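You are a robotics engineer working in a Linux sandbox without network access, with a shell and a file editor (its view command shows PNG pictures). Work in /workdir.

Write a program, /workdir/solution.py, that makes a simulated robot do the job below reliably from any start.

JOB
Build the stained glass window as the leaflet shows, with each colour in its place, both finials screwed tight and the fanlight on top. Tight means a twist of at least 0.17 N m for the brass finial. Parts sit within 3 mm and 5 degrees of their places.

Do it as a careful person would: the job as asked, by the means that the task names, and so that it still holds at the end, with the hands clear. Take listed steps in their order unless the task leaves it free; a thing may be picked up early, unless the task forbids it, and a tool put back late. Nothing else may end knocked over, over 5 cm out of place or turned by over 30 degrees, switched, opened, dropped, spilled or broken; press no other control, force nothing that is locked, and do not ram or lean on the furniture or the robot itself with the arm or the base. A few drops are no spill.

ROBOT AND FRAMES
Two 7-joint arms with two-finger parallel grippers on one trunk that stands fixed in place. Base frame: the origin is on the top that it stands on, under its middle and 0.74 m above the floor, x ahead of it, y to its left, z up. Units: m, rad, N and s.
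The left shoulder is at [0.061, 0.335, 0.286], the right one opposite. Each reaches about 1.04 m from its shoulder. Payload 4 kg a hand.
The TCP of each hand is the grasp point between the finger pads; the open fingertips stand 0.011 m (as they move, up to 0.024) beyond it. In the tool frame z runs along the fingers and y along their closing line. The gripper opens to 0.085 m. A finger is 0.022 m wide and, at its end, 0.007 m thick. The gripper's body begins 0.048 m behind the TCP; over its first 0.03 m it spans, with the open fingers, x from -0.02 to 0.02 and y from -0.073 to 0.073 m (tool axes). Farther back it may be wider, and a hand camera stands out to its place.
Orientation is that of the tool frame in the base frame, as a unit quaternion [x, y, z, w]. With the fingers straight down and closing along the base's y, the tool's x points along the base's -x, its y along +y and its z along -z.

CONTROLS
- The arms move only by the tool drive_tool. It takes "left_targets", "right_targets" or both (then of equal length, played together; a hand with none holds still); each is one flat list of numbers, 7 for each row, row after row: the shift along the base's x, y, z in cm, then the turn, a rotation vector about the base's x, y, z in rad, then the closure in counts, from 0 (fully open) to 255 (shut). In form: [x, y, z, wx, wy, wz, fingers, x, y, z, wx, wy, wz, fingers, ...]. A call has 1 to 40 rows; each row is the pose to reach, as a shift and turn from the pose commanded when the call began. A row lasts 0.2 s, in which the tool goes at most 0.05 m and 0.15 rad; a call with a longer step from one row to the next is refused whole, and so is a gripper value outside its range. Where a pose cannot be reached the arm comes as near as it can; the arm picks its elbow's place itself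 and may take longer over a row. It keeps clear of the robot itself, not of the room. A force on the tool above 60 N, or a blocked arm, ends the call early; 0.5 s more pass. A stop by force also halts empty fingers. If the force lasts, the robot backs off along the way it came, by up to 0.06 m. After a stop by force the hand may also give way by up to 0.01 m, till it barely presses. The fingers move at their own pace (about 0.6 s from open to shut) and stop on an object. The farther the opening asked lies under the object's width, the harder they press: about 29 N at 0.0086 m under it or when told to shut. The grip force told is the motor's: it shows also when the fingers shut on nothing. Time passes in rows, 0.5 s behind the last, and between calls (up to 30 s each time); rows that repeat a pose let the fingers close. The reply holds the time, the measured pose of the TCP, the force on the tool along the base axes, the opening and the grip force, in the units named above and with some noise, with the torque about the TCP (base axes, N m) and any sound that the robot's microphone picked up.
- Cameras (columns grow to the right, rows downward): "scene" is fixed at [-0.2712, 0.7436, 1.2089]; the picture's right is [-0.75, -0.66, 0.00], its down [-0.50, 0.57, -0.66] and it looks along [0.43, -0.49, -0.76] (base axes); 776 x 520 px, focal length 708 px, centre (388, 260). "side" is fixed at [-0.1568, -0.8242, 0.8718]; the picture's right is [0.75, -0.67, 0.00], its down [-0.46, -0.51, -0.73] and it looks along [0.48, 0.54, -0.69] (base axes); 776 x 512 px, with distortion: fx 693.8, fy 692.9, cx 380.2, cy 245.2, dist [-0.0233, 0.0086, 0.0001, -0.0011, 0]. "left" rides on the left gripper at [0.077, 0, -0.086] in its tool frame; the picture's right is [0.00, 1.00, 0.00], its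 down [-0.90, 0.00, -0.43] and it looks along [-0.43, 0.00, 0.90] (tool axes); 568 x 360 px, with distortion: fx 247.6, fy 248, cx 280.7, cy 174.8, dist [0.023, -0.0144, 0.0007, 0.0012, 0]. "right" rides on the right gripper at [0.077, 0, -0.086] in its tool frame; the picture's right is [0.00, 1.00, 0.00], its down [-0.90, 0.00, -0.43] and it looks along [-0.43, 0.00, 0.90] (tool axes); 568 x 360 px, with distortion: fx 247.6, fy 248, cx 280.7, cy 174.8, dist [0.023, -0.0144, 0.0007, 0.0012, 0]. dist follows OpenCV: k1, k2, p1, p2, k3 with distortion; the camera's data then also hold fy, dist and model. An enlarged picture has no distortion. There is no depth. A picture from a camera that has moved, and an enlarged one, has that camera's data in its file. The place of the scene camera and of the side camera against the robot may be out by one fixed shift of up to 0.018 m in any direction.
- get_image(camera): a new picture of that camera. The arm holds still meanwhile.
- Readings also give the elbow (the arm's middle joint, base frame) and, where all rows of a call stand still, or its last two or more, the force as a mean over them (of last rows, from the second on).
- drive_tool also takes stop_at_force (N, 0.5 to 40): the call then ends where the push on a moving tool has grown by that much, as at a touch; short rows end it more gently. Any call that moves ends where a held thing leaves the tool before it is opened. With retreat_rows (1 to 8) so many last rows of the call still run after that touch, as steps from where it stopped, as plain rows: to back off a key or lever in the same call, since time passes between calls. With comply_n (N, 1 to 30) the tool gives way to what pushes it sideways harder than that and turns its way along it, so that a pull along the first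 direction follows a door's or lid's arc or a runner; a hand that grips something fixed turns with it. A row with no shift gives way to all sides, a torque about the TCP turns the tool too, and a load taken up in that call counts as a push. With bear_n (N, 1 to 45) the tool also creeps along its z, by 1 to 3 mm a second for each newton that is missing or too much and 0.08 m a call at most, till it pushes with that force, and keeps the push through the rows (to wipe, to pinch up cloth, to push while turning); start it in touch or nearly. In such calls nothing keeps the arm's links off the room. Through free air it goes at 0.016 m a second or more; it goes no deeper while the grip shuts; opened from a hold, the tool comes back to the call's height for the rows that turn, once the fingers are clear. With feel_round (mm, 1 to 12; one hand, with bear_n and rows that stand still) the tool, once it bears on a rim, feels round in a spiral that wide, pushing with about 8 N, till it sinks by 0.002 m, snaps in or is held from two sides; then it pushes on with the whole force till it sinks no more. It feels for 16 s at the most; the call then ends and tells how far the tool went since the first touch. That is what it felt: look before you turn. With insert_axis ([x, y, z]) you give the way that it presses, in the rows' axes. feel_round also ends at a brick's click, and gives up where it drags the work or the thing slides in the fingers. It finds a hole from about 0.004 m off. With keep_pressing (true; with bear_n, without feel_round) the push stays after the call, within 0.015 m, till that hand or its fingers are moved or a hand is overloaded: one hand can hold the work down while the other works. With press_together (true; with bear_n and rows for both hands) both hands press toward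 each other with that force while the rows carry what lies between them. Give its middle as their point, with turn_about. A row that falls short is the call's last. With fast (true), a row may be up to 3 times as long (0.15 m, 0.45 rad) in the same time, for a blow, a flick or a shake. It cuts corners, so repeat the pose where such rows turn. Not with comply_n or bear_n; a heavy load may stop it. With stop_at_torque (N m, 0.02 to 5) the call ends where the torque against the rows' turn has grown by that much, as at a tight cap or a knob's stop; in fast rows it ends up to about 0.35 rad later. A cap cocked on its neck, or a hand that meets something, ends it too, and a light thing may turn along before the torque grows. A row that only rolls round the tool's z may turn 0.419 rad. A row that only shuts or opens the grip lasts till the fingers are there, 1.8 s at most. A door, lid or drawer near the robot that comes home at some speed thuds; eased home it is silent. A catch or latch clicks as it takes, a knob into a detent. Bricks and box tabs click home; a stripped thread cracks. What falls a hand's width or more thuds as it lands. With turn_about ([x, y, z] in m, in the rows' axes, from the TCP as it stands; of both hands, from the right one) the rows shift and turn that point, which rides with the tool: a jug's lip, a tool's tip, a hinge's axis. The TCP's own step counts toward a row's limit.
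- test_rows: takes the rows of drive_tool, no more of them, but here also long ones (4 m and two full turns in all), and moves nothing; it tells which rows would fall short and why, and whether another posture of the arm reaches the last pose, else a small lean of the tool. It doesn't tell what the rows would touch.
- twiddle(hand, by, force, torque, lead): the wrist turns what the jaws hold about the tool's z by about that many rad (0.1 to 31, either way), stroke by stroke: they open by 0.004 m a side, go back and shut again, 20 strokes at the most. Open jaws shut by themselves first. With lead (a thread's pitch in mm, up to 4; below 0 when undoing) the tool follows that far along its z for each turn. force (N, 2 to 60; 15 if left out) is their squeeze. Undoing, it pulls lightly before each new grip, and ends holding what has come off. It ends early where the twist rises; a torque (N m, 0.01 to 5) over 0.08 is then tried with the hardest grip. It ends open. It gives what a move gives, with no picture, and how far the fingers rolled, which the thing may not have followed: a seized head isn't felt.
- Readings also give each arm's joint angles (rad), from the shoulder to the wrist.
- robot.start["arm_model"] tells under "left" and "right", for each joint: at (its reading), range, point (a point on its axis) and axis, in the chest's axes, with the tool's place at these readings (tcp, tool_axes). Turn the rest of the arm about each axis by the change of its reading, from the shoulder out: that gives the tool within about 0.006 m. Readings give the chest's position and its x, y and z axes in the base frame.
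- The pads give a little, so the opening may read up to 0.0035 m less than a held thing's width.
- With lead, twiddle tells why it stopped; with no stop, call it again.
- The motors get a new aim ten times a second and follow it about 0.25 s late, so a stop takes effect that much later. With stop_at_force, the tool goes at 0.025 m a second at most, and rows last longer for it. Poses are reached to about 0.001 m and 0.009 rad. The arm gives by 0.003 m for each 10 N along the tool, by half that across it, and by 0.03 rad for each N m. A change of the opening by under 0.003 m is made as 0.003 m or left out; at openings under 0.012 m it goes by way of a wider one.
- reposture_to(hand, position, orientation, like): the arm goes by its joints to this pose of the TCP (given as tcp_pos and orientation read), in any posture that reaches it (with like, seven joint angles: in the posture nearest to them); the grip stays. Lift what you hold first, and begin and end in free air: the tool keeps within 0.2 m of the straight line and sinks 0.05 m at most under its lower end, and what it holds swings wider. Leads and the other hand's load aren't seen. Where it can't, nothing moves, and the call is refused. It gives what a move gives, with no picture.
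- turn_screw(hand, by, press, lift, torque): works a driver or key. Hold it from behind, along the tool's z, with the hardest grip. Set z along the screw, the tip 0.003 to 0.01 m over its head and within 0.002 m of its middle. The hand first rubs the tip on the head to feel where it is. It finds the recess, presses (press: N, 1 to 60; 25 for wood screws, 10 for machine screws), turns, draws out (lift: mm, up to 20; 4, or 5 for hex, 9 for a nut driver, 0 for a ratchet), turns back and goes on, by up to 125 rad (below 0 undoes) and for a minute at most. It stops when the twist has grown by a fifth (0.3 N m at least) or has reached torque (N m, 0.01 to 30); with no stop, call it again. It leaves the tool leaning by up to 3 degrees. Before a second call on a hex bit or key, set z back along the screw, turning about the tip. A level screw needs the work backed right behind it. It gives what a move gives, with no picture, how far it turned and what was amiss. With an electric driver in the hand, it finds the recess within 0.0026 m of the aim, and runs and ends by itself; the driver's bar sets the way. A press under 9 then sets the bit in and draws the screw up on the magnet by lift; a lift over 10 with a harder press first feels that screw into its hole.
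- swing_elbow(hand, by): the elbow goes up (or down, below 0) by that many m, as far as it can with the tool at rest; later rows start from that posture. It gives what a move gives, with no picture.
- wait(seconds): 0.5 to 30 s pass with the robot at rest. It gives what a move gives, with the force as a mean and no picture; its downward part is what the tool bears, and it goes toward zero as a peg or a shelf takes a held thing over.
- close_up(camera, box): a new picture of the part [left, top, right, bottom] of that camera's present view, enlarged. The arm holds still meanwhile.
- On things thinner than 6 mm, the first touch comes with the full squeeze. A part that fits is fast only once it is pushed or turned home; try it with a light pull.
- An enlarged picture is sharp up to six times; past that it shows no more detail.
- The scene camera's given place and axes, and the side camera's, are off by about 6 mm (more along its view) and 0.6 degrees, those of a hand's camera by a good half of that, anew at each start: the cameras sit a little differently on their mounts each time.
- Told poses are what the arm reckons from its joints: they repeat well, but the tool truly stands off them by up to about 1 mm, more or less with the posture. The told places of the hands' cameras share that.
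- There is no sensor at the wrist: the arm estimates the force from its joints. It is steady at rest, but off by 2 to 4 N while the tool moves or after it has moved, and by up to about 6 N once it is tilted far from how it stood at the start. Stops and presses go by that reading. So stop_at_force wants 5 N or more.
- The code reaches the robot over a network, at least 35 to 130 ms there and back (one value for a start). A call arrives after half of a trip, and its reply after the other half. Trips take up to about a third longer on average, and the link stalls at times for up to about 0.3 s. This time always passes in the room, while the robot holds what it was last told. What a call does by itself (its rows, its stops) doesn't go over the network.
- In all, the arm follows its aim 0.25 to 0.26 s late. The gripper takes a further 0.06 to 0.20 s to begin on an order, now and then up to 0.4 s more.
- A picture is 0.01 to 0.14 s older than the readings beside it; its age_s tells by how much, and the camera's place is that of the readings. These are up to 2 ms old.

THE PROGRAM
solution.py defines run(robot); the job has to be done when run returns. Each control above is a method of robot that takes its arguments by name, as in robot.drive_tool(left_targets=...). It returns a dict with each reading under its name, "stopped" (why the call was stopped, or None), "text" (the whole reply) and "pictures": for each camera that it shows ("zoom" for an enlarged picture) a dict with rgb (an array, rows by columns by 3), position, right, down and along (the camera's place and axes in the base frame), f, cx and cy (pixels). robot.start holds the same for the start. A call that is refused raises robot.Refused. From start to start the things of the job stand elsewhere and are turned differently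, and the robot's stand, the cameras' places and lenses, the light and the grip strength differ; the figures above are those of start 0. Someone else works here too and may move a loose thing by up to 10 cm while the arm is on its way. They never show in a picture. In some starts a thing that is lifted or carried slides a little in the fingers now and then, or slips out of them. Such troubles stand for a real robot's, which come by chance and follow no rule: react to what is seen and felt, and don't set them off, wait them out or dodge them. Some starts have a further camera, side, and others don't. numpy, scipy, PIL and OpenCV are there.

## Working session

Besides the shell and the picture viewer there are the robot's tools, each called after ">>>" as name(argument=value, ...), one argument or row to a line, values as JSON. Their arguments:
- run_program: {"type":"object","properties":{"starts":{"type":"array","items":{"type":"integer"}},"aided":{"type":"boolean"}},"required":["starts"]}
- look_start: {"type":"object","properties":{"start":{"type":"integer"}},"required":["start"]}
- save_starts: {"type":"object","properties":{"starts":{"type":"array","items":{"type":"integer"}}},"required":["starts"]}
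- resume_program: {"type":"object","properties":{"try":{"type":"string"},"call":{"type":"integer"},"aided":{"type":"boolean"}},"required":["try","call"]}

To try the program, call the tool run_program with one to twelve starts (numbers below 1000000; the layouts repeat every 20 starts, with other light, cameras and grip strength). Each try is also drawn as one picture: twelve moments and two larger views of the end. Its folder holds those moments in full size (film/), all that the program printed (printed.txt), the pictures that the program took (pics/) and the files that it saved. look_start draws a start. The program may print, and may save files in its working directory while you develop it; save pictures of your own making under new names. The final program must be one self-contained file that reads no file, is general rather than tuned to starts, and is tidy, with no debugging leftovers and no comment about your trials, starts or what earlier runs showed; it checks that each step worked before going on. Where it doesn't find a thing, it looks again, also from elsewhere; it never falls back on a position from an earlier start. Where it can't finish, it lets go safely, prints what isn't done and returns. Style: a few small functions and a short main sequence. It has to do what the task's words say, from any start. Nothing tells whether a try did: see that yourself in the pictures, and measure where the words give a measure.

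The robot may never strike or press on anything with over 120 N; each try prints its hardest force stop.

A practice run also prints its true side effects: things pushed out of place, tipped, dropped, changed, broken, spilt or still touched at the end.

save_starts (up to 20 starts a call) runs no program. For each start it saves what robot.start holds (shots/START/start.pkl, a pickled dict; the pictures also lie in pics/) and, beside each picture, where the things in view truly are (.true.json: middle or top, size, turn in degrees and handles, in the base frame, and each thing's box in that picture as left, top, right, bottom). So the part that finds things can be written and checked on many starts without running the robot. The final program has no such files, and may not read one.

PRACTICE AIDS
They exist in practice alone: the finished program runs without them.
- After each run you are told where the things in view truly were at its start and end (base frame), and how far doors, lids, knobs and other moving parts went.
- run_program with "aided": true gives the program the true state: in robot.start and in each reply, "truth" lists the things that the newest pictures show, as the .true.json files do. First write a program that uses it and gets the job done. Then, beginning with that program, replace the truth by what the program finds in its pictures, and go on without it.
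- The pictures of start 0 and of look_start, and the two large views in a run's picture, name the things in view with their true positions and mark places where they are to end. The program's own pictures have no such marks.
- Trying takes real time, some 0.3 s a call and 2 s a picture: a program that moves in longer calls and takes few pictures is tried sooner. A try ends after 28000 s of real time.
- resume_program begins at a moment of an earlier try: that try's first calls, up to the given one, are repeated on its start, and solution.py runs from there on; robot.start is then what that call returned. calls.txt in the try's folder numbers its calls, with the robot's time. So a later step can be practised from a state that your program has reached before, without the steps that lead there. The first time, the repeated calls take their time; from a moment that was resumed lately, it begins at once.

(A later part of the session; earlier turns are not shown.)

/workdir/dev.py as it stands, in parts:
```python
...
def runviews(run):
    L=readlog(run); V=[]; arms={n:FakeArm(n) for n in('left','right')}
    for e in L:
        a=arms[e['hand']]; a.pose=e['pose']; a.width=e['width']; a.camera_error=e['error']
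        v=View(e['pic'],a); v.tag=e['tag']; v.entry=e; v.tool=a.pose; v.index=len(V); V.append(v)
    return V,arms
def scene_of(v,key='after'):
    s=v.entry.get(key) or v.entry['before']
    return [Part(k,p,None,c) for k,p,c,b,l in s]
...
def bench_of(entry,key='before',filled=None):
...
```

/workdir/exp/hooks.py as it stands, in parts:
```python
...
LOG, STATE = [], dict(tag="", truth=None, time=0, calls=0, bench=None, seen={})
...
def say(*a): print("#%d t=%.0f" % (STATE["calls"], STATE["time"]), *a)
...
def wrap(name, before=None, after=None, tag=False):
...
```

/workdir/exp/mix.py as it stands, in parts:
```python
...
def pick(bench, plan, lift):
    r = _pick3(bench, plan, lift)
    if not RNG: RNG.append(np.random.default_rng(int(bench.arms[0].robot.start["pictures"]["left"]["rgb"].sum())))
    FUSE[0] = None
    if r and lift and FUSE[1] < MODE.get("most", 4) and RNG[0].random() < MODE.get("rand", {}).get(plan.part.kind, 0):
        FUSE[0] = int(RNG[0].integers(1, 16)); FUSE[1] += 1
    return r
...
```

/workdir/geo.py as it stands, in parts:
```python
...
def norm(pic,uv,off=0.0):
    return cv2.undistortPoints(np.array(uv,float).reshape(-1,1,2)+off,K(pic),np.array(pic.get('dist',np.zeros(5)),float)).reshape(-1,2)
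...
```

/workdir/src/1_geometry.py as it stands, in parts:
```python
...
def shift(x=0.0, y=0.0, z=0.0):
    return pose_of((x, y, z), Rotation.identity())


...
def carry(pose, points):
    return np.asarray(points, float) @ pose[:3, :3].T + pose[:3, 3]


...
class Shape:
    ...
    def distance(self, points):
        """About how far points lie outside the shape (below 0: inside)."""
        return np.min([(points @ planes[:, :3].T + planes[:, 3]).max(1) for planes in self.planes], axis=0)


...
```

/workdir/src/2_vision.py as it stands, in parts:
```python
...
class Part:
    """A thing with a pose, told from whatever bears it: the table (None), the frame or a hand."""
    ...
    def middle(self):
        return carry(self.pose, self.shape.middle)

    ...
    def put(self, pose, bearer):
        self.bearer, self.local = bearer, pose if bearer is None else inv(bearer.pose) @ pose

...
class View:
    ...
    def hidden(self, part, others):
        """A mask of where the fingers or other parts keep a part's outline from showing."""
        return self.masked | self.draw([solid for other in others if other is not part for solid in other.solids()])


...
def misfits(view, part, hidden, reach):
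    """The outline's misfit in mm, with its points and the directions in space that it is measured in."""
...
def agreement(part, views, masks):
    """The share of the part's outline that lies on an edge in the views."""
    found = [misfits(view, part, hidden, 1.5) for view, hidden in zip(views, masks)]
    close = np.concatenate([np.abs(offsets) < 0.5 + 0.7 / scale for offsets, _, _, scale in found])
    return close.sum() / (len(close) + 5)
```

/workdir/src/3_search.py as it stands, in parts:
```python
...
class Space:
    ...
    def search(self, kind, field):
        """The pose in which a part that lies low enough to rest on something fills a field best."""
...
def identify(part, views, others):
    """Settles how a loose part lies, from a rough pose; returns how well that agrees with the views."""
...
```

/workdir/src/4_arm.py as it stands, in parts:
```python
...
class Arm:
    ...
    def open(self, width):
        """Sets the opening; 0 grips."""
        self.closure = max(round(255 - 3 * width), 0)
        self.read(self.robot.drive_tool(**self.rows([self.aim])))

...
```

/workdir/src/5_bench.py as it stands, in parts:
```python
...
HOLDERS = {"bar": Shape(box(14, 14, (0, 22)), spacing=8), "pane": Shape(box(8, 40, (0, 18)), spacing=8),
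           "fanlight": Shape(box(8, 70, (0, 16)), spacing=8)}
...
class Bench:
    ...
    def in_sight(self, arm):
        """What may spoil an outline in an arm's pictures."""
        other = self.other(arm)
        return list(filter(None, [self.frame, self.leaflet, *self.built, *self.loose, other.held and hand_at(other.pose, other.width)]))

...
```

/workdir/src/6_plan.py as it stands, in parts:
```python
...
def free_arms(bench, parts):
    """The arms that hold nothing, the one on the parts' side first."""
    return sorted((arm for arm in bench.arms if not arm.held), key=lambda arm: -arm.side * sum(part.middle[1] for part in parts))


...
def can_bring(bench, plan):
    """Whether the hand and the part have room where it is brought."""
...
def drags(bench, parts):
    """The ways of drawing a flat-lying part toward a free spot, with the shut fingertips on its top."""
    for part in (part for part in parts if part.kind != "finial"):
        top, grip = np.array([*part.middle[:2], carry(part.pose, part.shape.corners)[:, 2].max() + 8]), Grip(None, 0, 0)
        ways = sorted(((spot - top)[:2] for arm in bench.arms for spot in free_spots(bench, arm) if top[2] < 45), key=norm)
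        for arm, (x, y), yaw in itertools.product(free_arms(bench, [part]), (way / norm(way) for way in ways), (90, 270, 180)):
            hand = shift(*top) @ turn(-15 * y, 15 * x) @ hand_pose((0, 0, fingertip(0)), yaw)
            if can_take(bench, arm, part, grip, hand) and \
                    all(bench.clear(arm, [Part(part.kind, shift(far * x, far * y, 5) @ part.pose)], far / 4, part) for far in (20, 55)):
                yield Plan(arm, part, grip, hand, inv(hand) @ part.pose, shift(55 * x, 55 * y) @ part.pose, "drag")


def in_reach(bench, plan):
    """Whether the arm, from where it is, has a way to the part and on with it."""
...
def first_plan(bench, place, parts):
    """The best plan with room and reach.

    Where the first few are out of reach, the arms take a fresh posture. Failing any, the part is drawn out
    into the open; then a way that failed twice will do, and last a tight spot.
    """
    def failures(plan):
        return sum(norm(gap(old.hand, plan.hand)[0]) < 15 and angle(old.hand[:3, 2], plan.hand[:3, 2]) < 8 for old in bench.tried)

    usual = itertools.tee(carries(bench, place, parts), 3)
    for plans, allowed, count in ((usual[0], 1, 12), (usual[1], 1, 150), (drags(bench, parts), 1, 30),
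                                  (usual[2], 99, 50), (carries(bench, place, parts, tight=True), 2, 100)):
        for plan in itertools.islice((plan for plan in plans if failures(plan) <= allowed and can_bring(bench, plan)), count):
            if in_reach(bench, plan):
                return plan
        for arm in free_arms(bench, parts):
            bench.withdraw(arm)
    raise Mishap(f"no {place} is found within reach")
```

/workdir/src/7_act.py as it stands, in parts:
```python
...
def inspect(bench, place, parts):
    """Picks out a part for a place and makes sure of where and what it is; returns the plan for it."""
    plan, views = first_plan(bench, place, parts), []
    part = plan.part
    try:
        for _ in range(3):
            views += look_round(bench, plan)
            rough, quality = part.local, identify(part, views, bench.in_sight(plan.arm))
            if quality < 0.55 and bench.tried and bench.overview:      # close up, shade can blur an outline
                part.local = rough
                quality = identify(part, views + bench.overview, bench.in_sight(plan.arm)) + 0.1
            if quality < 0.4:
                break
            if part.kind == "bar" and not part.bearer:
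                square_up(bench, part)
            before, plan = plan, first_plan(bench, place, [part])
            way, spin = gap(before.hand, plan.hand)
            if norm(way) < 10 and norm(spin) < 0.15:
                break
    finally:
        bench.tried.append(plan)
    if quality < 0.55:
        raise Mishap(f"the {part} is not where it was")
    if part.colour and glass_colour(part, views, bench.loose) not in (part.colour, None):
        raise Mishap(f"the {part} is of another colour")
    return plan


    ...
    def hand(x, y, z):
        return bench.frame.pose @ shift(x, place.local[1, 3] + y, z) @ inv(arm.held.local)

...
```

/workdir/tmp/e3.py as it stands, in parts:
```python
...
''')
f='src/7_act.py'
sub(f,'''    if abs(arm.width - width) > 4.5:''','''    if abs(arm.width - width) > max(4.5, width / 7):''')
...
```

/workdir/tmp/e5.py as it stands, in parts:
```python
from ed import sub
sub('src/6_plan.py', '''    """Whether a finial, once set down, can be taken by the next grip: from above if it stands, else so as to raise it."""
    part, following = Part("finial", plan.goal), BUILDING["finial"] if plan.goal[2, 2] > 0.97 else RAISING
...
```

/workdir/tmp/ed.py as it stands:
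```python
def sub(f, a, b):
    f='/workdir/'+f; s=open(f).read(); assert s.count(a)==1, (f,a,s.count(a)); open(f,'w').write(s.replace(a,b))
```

```bash
cd /workdir && ./sm 039 0 | grep '^039' | cut -c1-700; for s in 96 97 98 99 100 101; do grep -E "^(Not done|The window|ENOUGH|real)" runs/039_start$s/printed.txt | tr '\n' ' '; echo; done; ls -la runs/039_start97
```

```text
039_start96 t=1538 snd0.36 ba s8 snd7.19 ba1 ! ba:hand over snd-1.35 ba snd-2.1 raX snd-1.24 ra snd1.15 fi fi:set down ! fi:set down ! fi:set down ! fi:set down fi:set down snd0.45 fi1 snd-0.9 fa BUILT real 2736 MB 301 cpu 466
039_start97 t=2097 snd-0.48 ba1 snd-0.21 ba2 snd-0.35 ba snd0.91 ra snd-0.83 fi fi:set down ! fi:set down fi:set down ! ! fi:set down snd-0.98 fi3 ! ! ! ! ! ! ! ! ! ! real 3424 MB 307 cpu 607
039_start98 t=1850 snd0.48 ba s9 snd7.62 ba snd0.24 ba snd-2.18 ra ! fi:set down snd1.29 fi ! fi:set down fi:set down snd0.56 fi ! ! fa:hand over ! fa:hand over ! fa:hand over ! fa:hand over snd-1.39 fa BUILT real 3007 MB 319 cpu 475
039_start99 t=1732 ! snd1.15 ba snd1.56 ba ba:hand over snd0.84 ba snd1.22 ra2 fi:set down ! fi:set down ! fi:set down ! fi:set down snd-0.24 fi fi:set down ! fi:set down fi:set down snd0.99 fi snd-0.65 fa BUILT real 3092 MB 311 cpu 621
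039_start100 t=1766 snd-0.01 ba s7 snd6.62 ba s11 snd9.89 ba snd-0.67 ra2 ! ! fi:set down ! fi:set down ! fi:set down fi:set down snd0.22 fi fi:set down fi:set down fi:set down snd0.71 fi snd-0.54 fa BUILT real 3109 MB 315 cpu 607
039_start101 t=2368 snd-0.82 ba ! snd0.15 ba ba:hand over ! ba:set down ba:hand over snd-0.98 ba ra:hand over snd-2.3 ra fi:set down ! ! fi:set down ! fi:set down fi:set down snd1.09 fi ! ! fi:set down ! fi:set down snd0.14 fi snd-1.93 fa1 BUILT real 3517 MB 327 cpu 507
The window is built. real 2736 
ENOUGH real 3424 
The window is built. real 3007 
The window is built. real 3092 
The window is built. real 3109 
The window is built. real 3517 
total 174432
drwxr-xr-x   4 agent agent      4096 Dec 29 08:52 .
drwxr-xr-x 150 agent agent      4096 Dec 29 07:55 ..
-rw-r--r--   1 agent agent     37955 Jan  1  1970 calls.txt
drwxr-xr-x   2 agent agent      4096 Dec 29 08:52 film
-rw-r--r--   1 agent agent   2013959 Jan  1  1970 film.png
-rw-r--r--   1 agent agent 176357594 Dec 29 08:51 log.pks
drwxr-xr-x   2 agent agent     20480 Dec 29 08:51 pics
-rw-r--r--   1 agent agent     69347 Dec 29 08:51 printed.txt
-rw-r--r--   1 agent agent     86523 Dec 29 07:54 solution.py
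```

```bash
cd /workdir && W=200 ./pl 039_start98 250 345 | cut -c1-200; echo ------; W=200 ./pl 039_start97 495 700 | cut -c1-200
```

```text
#256 t=345 inspected finial q 0.72 moved [ 0.1 -0.3 1.4] turned 2 3 up [-0.02 0.02 1. ] pics 48 50 3
#257 t=345 pick left finial [291. 275. 27.] build approach [ 0. -0.03 -1. ] cam [ 0.09 -1. 0.03] goal [400. -99. 194.]
the fingers missed the finial
#326 t=425 survey: frame [394.34 25.28 2.64] leaflet [ 529.72 -411.32 0.22] 15 loose of 3 pic 68
#326 t=425 fanlight [496. 310. 51.] up [0. 0. 1.] 0.91 
#326 t=425 finial [262. 381. 19.] up [ 0.63 0.77 -0.13] 0.77 
#326 t=425 finial [369. 287. 25.] up [-0.03 0.03 1. ] 0.83 
#326 t=425 ==== place finial [-125. 194.]
#340 t=466 inspected finial q 1.03 moved [-0.7 -0.1 1.2] turned 12 2 up [0.66 0.75 0.08] pics 69 71 3
------
#501 t=820 ==== place finial [125. 194.]
#512 t=828 inspected finial q 0.76 moved [ 0.5 -0.4 0.4] turned 2 5 up [0.03 0.03 1. ] pics 83 85 3
#513 t=828 pick left finial [546. 111. 20.] build approach [-0. -0.03 -1. ] cam [-0.09 -1. 0.03] goal [381. 144. 194.]
the fingers missed the finial
#582 t=913 survey: frame [380.22 19.22 -0.28] leaflet [ 527.2 -406.28 0.07] 14 loose of 2 pic 103
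#582 t=913 fanlight [496. 309. 52.] up [ 0. -0. 1.] 0.92 
#582 t=913 finial [495. 148. 13.] up [ 0.74 -0.66 -0.11] 0.92 
#582 t=913 ==== place finial [125. 194.]
no finial is found within reach
```

```bash
cd /workdir && W=200 ./pl 039_start97 1085 1640 | grep -v "unreachable\|posture" | cut -c1-200; cat see.py
```

```text
#1092 t=1427 inspected fanlight q 0.88 moved [-0.1 0.2 0.8] turned 0 0 up [-0. -0. 1.] pics 135 137 3
#1093 t=1427 pick left fanlight [496. 310. 52.] build approach [-0. 0. -1.] cam [ 0. -1. -0.] goal [379. 20. 194.]
#1099 t=1435 picked w=6.0 off plan [0. 0.5 0.19]
#1101 t=1437 DROPPING fanlight from [496. 310. 236.]
#1102 t=1438 drive_tool ['heard: thud']
the fanlight slipped out of the fingers
#1170 t=1510 sits in survey fanlight False 0.03
#1170 t=1510 survey: frame [379.2 19.56 -0.07] leaflet [ 527.2 -406.28 0.07] 13 loose of 1 pic 155
#1170 t=1510 fanlight [492. 310. 51.] up [-0.11 0. 0.99] 0.94 
#1170 t=1510 ==== place fanlight [ 0. 194.]
#1183 t=1533 inspected fanlight q 0.92 moved [0. 0.4 0.5] turned 0 0 up [-0.12 0. 0.99] pics 156 158 3
#1184 t=1533 pick left fanlight [492. 310. 52.] build approach [ 0. 0. -1.] cam [-0. -1. -0.] goal [379. 20. 194.]
#1190 t=1541 picked w=6.0 off plan [0. 0.06 0.02]
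#1191 t=1541 DROPPING fanlight from [497. 311. 200.]
#1192 t=1543 drive_tool ['heard: thud']
the fanlight slipped out of the fingers
#1260 t=1610 sits in survey fanlight False 0.11
#1260 t=1610 survey: frame [379.38 19.4 -0.1 ] leaflet [ 527.2 -406.28 0.07] 13 loose of 1 pic 176
#1260 t=1610 fanlight [451. 311. 15.] up [-0.99 -0.07 -0.14] 0.74 
#1260 t=1610 ==== place fanlight [ 0. 194.]
no fanlight is found within reach
#1322 t=1702 sits in survey fanlight False 0.1
#1322 t=1702 survey: frame [379.74 19.35 0.17] leaflet [ 527.2 -406.28 0.07] 13 loose of 1 pic 194
#1322 t=1702 fanlight [450. 314. 17.] up [-0.98 0.01 -0.19] 0.81 
#1322 t=1702 ==== place fanlight [ 0. 194.]
no fanlight is found within reach
#1384 t=1779 sits in survey fanlight False 0.08
#1384 t=1779 survey: frame [379.47 19.55 0.13] leaflet [ 527.2 -406.28 0.07] 13 loose of 1 pic 212
#1384 t=1779 fanlight [450. 314. 16.] up [-0.98 0.01 -0.21] 0.82 
#1384 t=1779 ==== place fanlight [ 0. 194.]
no fanlight is found within reach
#1446 t=1858 sits in survey fanlight False 0.04
#1446 t=1858 survey: frame [379.31 19.3 -0.02] leaflet [ 527.2 -406.28 0.07] 13 loose of 1 pic 230
#1446 t=1858 fanlight [450. 313. 17.] up [-0.98 0.01 -0.22] 0.79 
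#1446 t=1858 ==== place fanlight [ 0. 194.]
no fanlight is found within reach
#1508 t=1938 sits in survey fanlight False 0.03
#1508 t=1938 survey: frame [379.44 19.65 0.12] leaflet [ 527.2 -406.28 0.07] 13 loose of 1 pic 248
#1508 t=1938 fanlight [450. 314. 17.] up [-0.98 0. -0.21] 0.81 
#1508 t=1938 ==== place fanlight [ 0. 194.]
no fanlight is found within reach
#1570 t=2016 sits in survey fanlight False 0.02
#1570 t=2016 survey: frame [379.36 19.46 -0.07] leaflet [ 527.2 -406.28 0.07] 13 loose of 1 pic 266
#1570 t=2016 fanlight [450. 313. 16.] up [-0.98 0.01 -0.19] 0.82 
#1570 t=2016 ==== place fanlight [ 0. 194.]
no fanlight is found within reach
#1632 t=2097 sits in survey fanlight False 0.02
#1632 t=2097 survey: frame [379.14 19.5 -0.12] leaflet [ 527.2 -406.28 0.07] 13 loose of 1 pic 284
#1632 t=2097 fanlight [450. 314. 17.] up [-0.98 0.01 -0.2 ] 0.81 
#1632 t=2097 ==== place fanlight [ 0. 194.]
no fanlight is found within reach
ENOUGH
real 3424
peak MB 307 cpu 607
# see.py RUN idx... [k=2] [cols=2] [kind=rail]
import sys
from dev import *
opt=dict(a.split('=') for a in sys.argv[2:] if '=' in a)
V,A=runviews(sys.argv[1]); ims=[]
for a in sys.argv[2:]:
    if '=' in a: continue
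    v=V[int(a)]; w=next((u for u in V[int(a):] if 'after' in u.entry),v)
    P=scene_of(w if opt.get('when','after')=='after' else v,opt.get('when','after'))
    P=[p for p in P if p.kind!='leaflet']
    crop=None
    if 'kind' in opt:
        c=[p for p in P if p.kind==opt['kind']]; crop=min(c,key=lambda p:norm(p.middle-v.tool[:3,3]))
    ims.append(overlay(v,P if opt.get('draw','1')=='1' else [],k=float(opt.get('k',1.5)),crop=crop,text=f'{a} {v.tag} {v.arm.name}'))
sheet(ims,int(opt.get('cols',2)))
```

```bash
cd /workdir && ./py see.py 039_start97 83 84 85 159 162 163 k=1.4 cols=2
```

```text
(no output)
```

View /workdir/tmp/a.png

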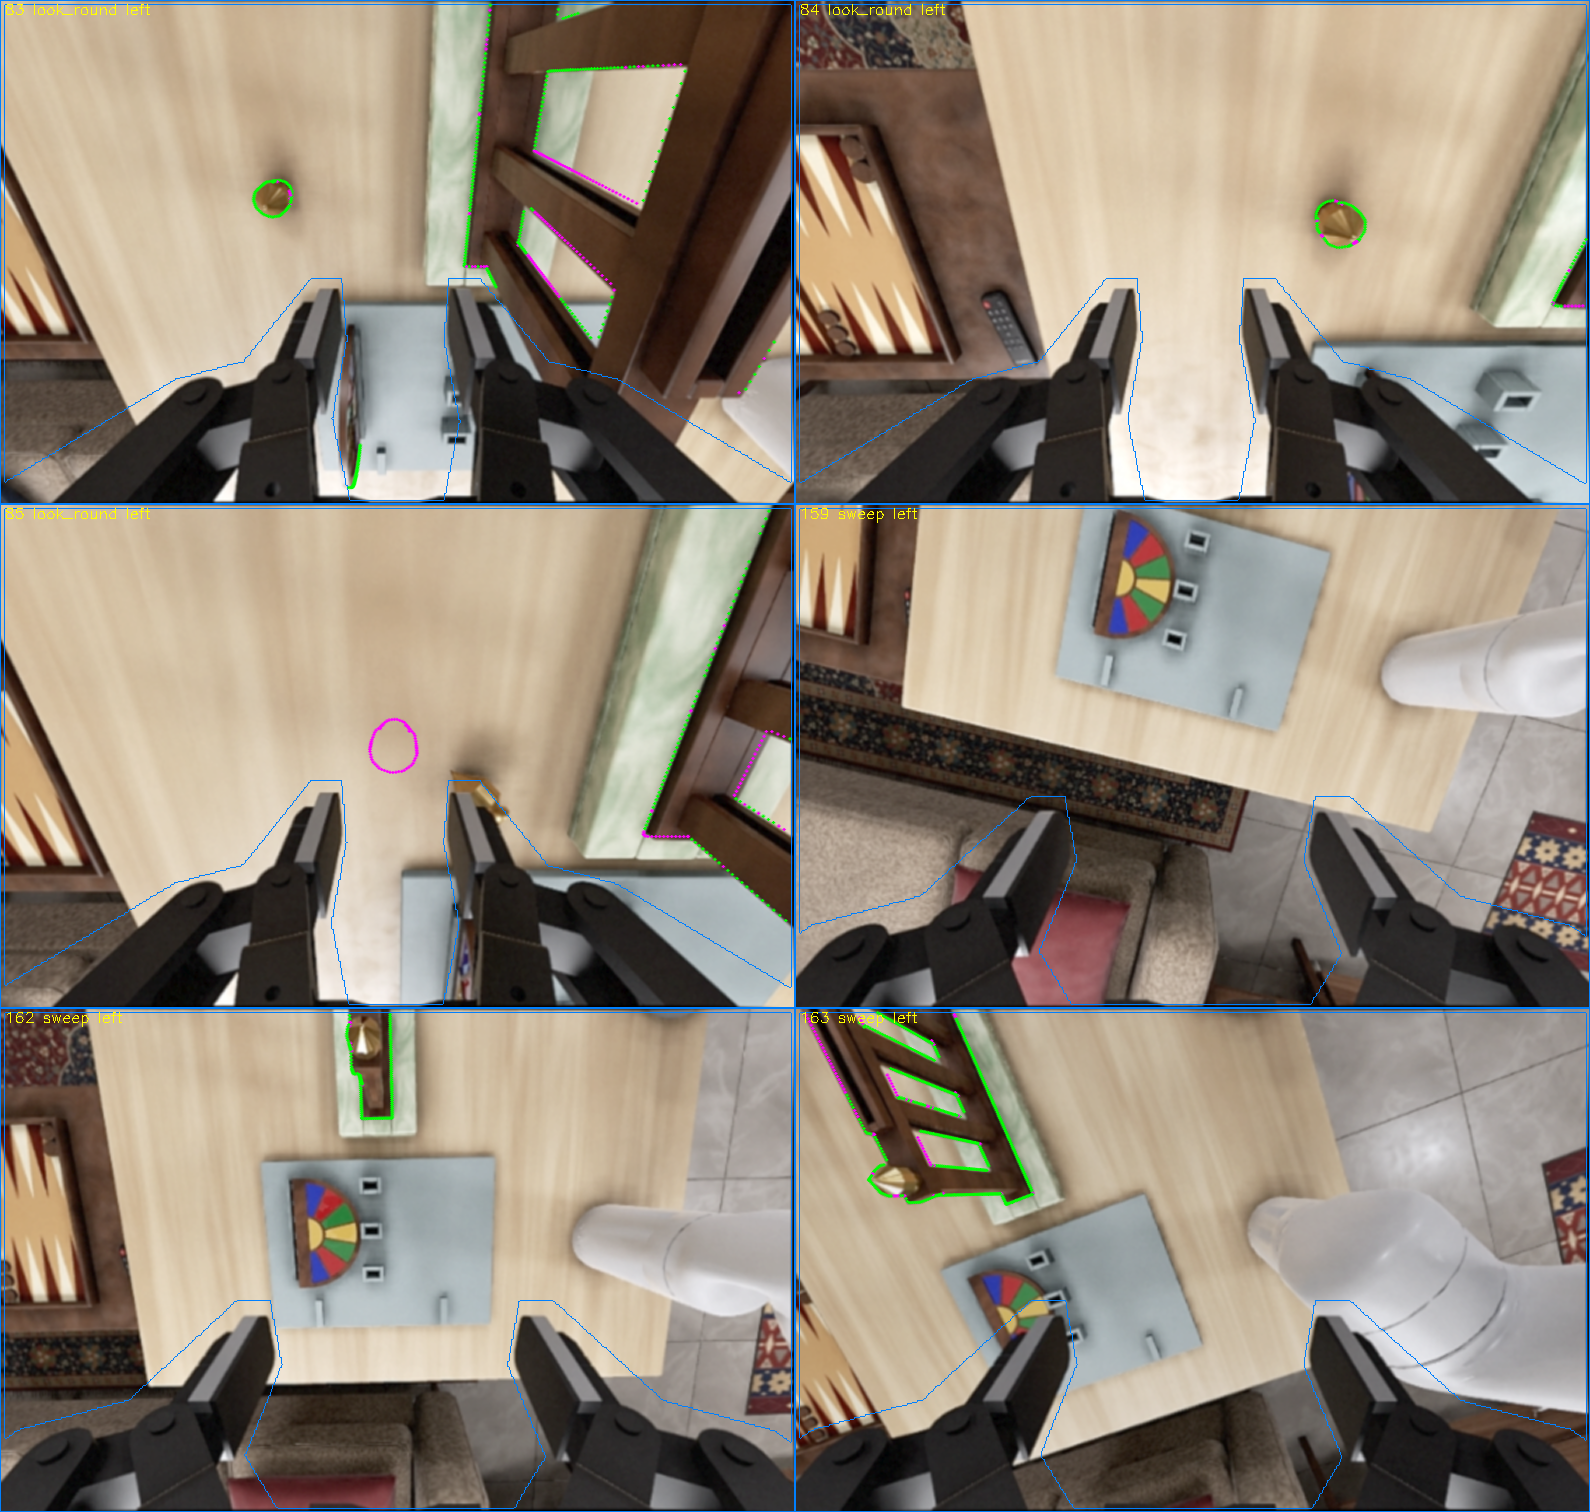

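```bash
cd /workdir && cat > tmp/t84.py <<'EOF'
import glob,re,collections
C=collections.Counter(); P=collections.Counter(); M=collections.Counter()
for f in sorted(glob.glob('/workdir/runs/*/printed.txt')):
    L=[l.strip() for l in open(f) if l.strip()]
    for i,l in enumerate(L):
        m=re.search(r'pick (left|right) (?:\w+ )?(bar|pane|rail|finial|fanlight)',l)
        if m: P[m[2]]+=1
        m=re.match(r'the (?:\w+ )?(bar|pane|rail|finial|fanlight) slipped',l)
        if m and not any('DROPPING' in k or 'TIPPING' in k for k in L[max(i-6,0):i]): C[m[1]]+=1
        m=re.match(r'the fingers missed the (?:\w+ )?(bar|pane|rail|finial|fanlight)',l)
        if m: M[m[1]]+=1
print('picks',P,'\nnatural slips',C,'\nmissed',M)
EOF
python3 tmp/t84.py
cat > tmp/t85.py <<'EOF'
from dev import *
import sys
for s in range(96,102):
    V,A=runviews(f'039_start{s}'); out=[]
    for i,v in enumerate(V):
        if v.tag=='look_round' and (i+1==len(V) or V[i+1].tag!='look_round' or 'after' in v.entry and v.entry['call']<V[i+1].entry['call']-12) :
            S=scene_of(v); loose=[p for p,e in zip(S,v.entry.get('after') or v.entry['before']) if e[3]!='frame' and p.kind not in('frame','leaflet')]
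            tip=carry(v.tool,(0,0,85)); p=min(loose,key=lambda p:p.shape.distance(carry(inv(p.pose),[tip]))[0])
            h=v.hidden(p,S); off,_,_,sc=misfits(v,p,h,1.5)
            out.append('%d:%s %.2f/%d'%(i,p.kind[:3],agreement(p,[v],[h]),len(off)))
    print(s,' '.join(out))
EOF
./py tmp/t85.py
```

```text
picks Counter({'pane': 847, 'bar': 376, 'finial': 376, 'rail': 129, 'fanlight': 84}) 
natural slips Counter({'finial': 12, 'bar': 12, 'pane': 4, 'fanlight': 1, 'rail': 1}) 
missed Counter({'finial': 12, 'fanlight': 8, 'bar': 2, 'pane': 2})
96 30:bar 0.95/155 35:bar 0.94/166 40:bar 0.93/178 61:bar 0.87/196 64:bar 0.69/198 69:rai 0.90/211 75:fin 0.91/70 83:fin 0.88/90 104:fin 0.71/86 107:fin 0.84/95 128:fin 0.69/84 131:fin 0.81/86 151:fin 0.87/89 157:fin 0.78/90 160:fin 0.78/73 165:fan 0.88/194
97 30:bar 0.92/179 35:bar 0.89/169 40:bar 0.90/181 45:rai 0.97/211 50:fin 0.87/70 55:fin 0.76/89 58:fin 0.85/70 79:fin 0.87/94 82:fin 0.78/88 85:fin 0.00/69 126:fin 0.70/89 132:fin 0.86/69 137:fan 0.84/194 158:fan 0.90/124
98 30:bar 0.94/168 35:bar 0.91/168 40:bar 0.93/147 45:rai 0.95/212 50:fin 0.00/69 74:fin 0.72/88 77:fin 0.70/72 85:fin 0.82/85 106:fin 0.83/95 109:fin 0.72/89 112:fin 0.74/73 117:fan 0.90/194 156:fan 0.97/150 177:fan 0.86/165 198:fan 0.53/177 219:fan 0.72/154 228:fan 0.73/164
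99 30:bar 0.89/169 51:bar 0.91/167 56:bar 0.82/153 61:bar 0.92/194 64:bar 0.82/198 69:rai 0.92/209 74:fin 0.83/90 98:fin 0.87/62 122:fin 0.82/88 143:fin 0.75/88 149:fin 0.88/73 154:fin 0.42/84 157:fin 0.35/84 178:fin 0.42/68 184:fin 0.85/88 193:fin 0.80/69 198:fan 0.90/194
100 30:bar 0.91/168 35:bar 0.96/165 40:bar 0.90/159 45:rai 0.88/269 50:fin 0.67/73 72:fin 0.75/68 96:fin 0.71/88 117:fin 0.80/86 123:fin 0.83/90 144:fin 0.85/94 147:fin 0.80/86 153:fin 0.78/72 164:fin 0.71/88 172:fin 0.85/91 175:fin 0.66/88 178:fin 0.74/72 183:fan 0.87/194
101 30:bar 0.95/172 35:bar 0.95/162 56:bar 0.90/170 61:bar 0.86/136 82:bar 0.93/203 85:bar 0.81/194 88:bar 0.80/199 93:rai 0.75/163 96:rai 0.83/179 101:fin 0.83/70 104:fin 0.82/71 125:fin 0.74/69 146:fin 0.82/94 167:fin 0.85/88 168:fin 0.89/91 174:fin 0.85/87 177:fin 0.88/68 182:fin 0.17/95 205:fin 0.74/87 225:fin 0.26/72 229:fin 0.77/89 249:fin 0.87/88 252:fin 0.85/70 257:fan 0.83/128
```

```bash
cd /workdir && grep -n "" runs/039_start97/printed.txt | sed -n '/#582 t=913 ==== place/,/#1092/p' | cut -d: -f2- | sed 's/  */ /g' | cut -c1-170 | awk '/unreachable/{n++; if(n<6)print; next} {if(n)print "   ("n" unreachable)"; n=0; print}' | grep -v "frame q\|posture\|twiddle\|force on" | head -60
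```

```text
#582 t=913 ==== place finial [125. 194.]
#583 t=913 unreachable: left hand would fall short: row 13 (row 13: joint 6 at its end (1 is at the shoulder); short by 0.005 m and 0.
#584 t=913 unreachable: left hand would fall short: row 13 (row 13: joint 6 at its end (1 is at the shoulder); short by 0.006 m and 0.
#585 t=913 unreachable: left hand would fall short: row 13, 14 (row 13: joint 6 at its end (1 is at the shoulder); short by 0.016 m an
#586 t=913 unreachable: left hand would fall short: row 13 (row 13: joint 6 at its end (1 is at the shoulder); short by 0.006 m and 0.
#587 t=913 unreachable: left hand would fall short: row 13 (row 13: joint 6 at its end (1 is at the shoulder); short by 0.005 m and 0.
   (312 unreachable)
no finial is found within reach
#956 t=1109 survey: frame [380.21 19.22 -0.21] leaflet [ 527.2 -406.28 0.07] 14 loose of 2 pic 121
#956 t=1109 fanlight [496. 310. 51.] up [-0. 0. 1.] 0.94 
#956 t=1109 finial [495. 149. 13.] up [ 0.75 -0.65 -0.09] 0.89 
#956 t=1109 ==== place finial [125. 194.]
#959 t=1124 unreachable: left hand would fall short: row 11, 12, 13, 14, 15, 16, 17, 18, 19, 20, 21, 22, 23, 24, 25, 26 (row 11: joint 
#960 t=1124 unreachable: left hand would fall short: row 9, 10, 11, 12, 13, 14, 15, 16, 17, 18, 19, 20, 21, 22, 23, 24, 25, 26, 27 (row
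#961 t=1124 unreachable: left hand would fall short: row 13, 14, 15, 16, 17, 18, 19, 20, 21, 22, 23, 24, 25, 26 (row 13: joint 6 at its
#962 t=1124 unreachable: left hand would fall short: row 12, 13, 14, 15, 16, 17, 18, 19, 20, 21, 22, 23, 24, 25, 26, 27 (row 12: joint 
   (4 unreachable)
#967 t=1132 drive_tool ['left hand out of reach, approached as far as the arm can: row 5 (row 5: joint 6 at its end (1 is at the shoulder); short by 0.009 m and 0.017 rad
#970 t=1134 unreachable: left hand would fall short: row 2 (row 2: joint 6 at its end (1 is at the shoulder); short by 0.036 m and 0.03
#971 t=1134 unreachable: left hand would fall short: row 1, 2 (row 1: joint 6 at its end (1 is at the shoulder); short by 0.027 m and 0
#972 t=1134 unreachable: left hand would fall short: row 1, 2, 3, 4 (row 1: joint 6 at its end (1 is at the shoulder); short by 0.032 m
#973 t=1134 unreachable: left hand would fall short: row 1, 2, 3, 4, 5, 6 (row 1: joint 6 at its end (1 is at the shoulder); short by 0
#974 t=1134 unreachable: left hand would fall short: row 1, 2, 3, 4, 5, 6, 7, 8 (row 1: joint 6 at its end (1 is at the shoulder); shor
   (13 unreachable)
#989 t=1141 inspected finial q 0.94 moved [-0.4 0.8 0.2] turned 9 179 up [ 0.76 -0.65 0.07] pics 122 124 3
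#997 t=1153 swing_elbow ['left hand out of reach, approached as far as the arm can: row 1']
#1001 t=1154 inspected finial q 0.96 moved [-0.1 0.4 -0. ] turned 2 2 up [ 0.73 -0.68 0.07] pics 122 126 5
#1002 t=1154 unreachable: left hand would fall short: row 26, 27, 28, 29, 30, 31, 32 (row 26: joint 6, 7 at its end (1 is at the shoulde
   (1 unreachable)
#1003 t=1154 pick left finial [494. 150. 13.] set down approach [-0.46 0.46 -0.76] cam [-0.54 0.54 0.65] goal [494. 150. 0.]
#1011 t=1166 picked w=25.2 off plan [ 0. 1.56 -0.49]
#1011 t=1166 set down finial [493.99 149.92 0. 0. 0. 90. ]
#1016 t=1174 swing_elbow ['left hand out of reach, approached as far as the arm can: row 1']
#1020 t=1179 drive_tool ['left hand out of reach, approached as far as the arm can: row 2 (row 2: joint 6 at its end (1 is at the shoulder); short by 0.029 m and 0.0 rad)
#1020 t=1179 ==== place finial [125. 194.]
#1031 t=1186 inspected finial q 0.97 moved [ 0.3 -0. 0.6] turned 1 90 up [-0.02 -0. 1. ] pics 127 129 3
#1037 t=1193 swing_elbow ['left hand out of reach, approached as far as the arm can: row 1']
#1044 t=1196 inspected finial q 1.01 moved [ 0.4 0.2 -0. ] turned 0 0 up [-0.02 -0. 1. ] pics 127 132 6
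#1045 t=1196 pick left finial [495. 150. 20.] build approach [-0. 0. -1.] cam [ 0. -1. -0.] goal [381. 144. 194.]
#1051 t=1206 picked w=24.8 off plan [-0. -0.25 -0.19]
#1056 t=1211 held q 0.13 moved [-0.08 0.67 -0.25 1.03 -0.06 0.01] 
#1059 t=1215 sounded [-0. 0. -0.98]
#1070 t=1226 in [-0.54 0.21 4.83]
#1074 t=1415 screwed True
#1080 t=1420 filled q 0.81 
#1080 t=1420 ==== place fanlight [ 0. 194.]
#1092 t=1427 inspected fanlight q 0.88 moved [-0.1 0.2 0.8] turned 0 0 up [-0. -0. 1.] pics 135 137 3
```

```bash
cd /workdir && cat > tmp/e6.py <<'EOF'
from ed import sub
sub('src/6_plan.py', '''        for plan in itertools.islice((plan for plan in plans if failures(plan) <= allowed and can_bring(bench, plan)), count):
            if in_reach(bench, plan):
                return plan
''', '''        asked = []      # the hand's poses of the plans that were out of reach; none of them may take up all the tries
        for plan in itertools.takewhile(lambda _: len(asked) < count, plans):
            if sum(np.allclose(hand, plan.hand, atol=0.1) for hand in asked) < 8 and failures(plan) <= allowed and can_bring(bench, plan):
                if in_reach(bench, plan):
                    return plan
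                asked.append(plan.hand)
''')
sub('src/6_plan.py', '''    """The ways of drawing a flat-lying part toward a free spot, with the shut fingertips on its top."""''',
'''    """The ways of drawing a flat-lying part toward a free spot with the shut fingertips, last those that cross a holder."""''')
sub('src/6_plan.py', '''        for arm, (x, y), yaw in itertools.product(free_arms(bench, [part]), (way / norm(way) for way in ways), (90, 270, 180)):''',
'''        for z, arm, (x, y), yaw in itertools.product((5, 23), free_arms(bench, [part]), (way / norm(way) for way in ways), (90, 270, 180)):''')
sub('src/6_plan.py', '''shift(far * x, far * y, 5) @ part.pose)]''', '''shift(far * x, far * y, z) @ part.pose)]''')
sub('src/7_act.py', '''            rough, quality = part.local, identify(part, views, bench.in_sight(plan.arm))
            if quality < 0.55 and bench.tried and bench.overview:      # close up, shade can blur an outline
                part.local = rough
                quality = identify(part, views + bench.overview, bench.in_sight(plan.arm)) + 0.1
''', '''            others, second_try = bench.in_sight(plan.arm), bench.tried and bench.overview
            rough, quality = part.local, identify(part, views, others)
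            if not second_try and agreement(part, views[-1:], [views[-1].hidden(part, others)]) < 0.1:
                quality = 0      # it was moved while the hand came near
            if second_try and quality < 0.55:      # close up, shade can blur an outline
                part.local = rough
                quality = identify(part, views + bench.overview, others) + 0.1
''')
EOF
PYTHONPATH=tmp python3 tmp/e6.py && cat > tmp/t86.py <<'EOF'
from dev import *
import time
V,A=runviews('039_start97')
for i in (176,194,230):
    b=bench_of(V[i].entry,'after')
    for _ in range(18): b.open_places.pop(0)
    b.fixtures+=[Part('holder',shift(390,y,0),shape=HOLDERS['bar']) for y in (250,310,370)]+[Part('holder',shift(495,310,0),shape=HOLDERS['fanlight'])]
    for a in b.arms: a.pose=a.aim=a.rest
    p=[p for p in b.loose if p.kind=='fanlight'][0]; t=time.time()
    for k in range(4):
        pl=first_plan(b,b.open_places[0],[p]); b.tried.append(pl)
        print(i,p.middle.round(),pl.purpose,pl.arm.name,pl.grip.width,Part('fanlight',pl.goal).middle.round(),pl.hand[:3,2],round(time.time()-t))
        if pl.purpose!='drag': break
        p.put(pl.goal,None)
EOF
./py tmp/t86.py
```

```text
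176 [300. 620. 396.] build left 6 [379.  20. 239.] [-0.  0. -1.] 0
194 [451. 311.  15.] drag left 0 [464. 258.  15.] [-0.06  0.25 -0.97] 4
194 [464. 258.  15.] hand over left 79 [529.  36. 184.] [-0.  0. -1.] 4
230 [450. 314.  16.] drag left 0 [468. 262.  16.] [-0.09  0.24 -0.97] 4
230 [468. 262.  16.] hand over left 79 [529.  37. 184.] [-0.   -0.02 -1.  ] 4
```

```bash
cd /workdir && sed -i 's/FUSE\[0\] = int(RNG\[0\].integers(1, 16)); FUSE\[1\] += 1/FUSE[0] = int(RNG[0].integers(*MODE.get("fuse", (1, 16)))); FUSE[1] += 1/; s/if r and lift and FUSE\[1\] < MODE.get("most", 4) and/if r and lift and (plan.purpose == "build" and plan.part.home is not None or "fuse" not in MODE) and FUSE[1] < MODE.get("most", 4) and/' exp/mix.py && cat >> exp/mix.py <<'EOF'
def _last(r, m, part, views, masks):
    if len(views) == 1 and STATE["tag"] == "inspect" and part in STATE["bench"].loose: say("   last view %.2f" % r)
wrap("agreement", after=_last)
EOF
./mk 'dict({k: dict(limit=9, rand=dict(fanlight=1.0), most=2, fuse=(1, 6), skip=["pane", "finial"], panes=0) for k in (4, 5, 6, 7)}, **{"*": dict(limit=9)})'
```

```text
(no output)
```

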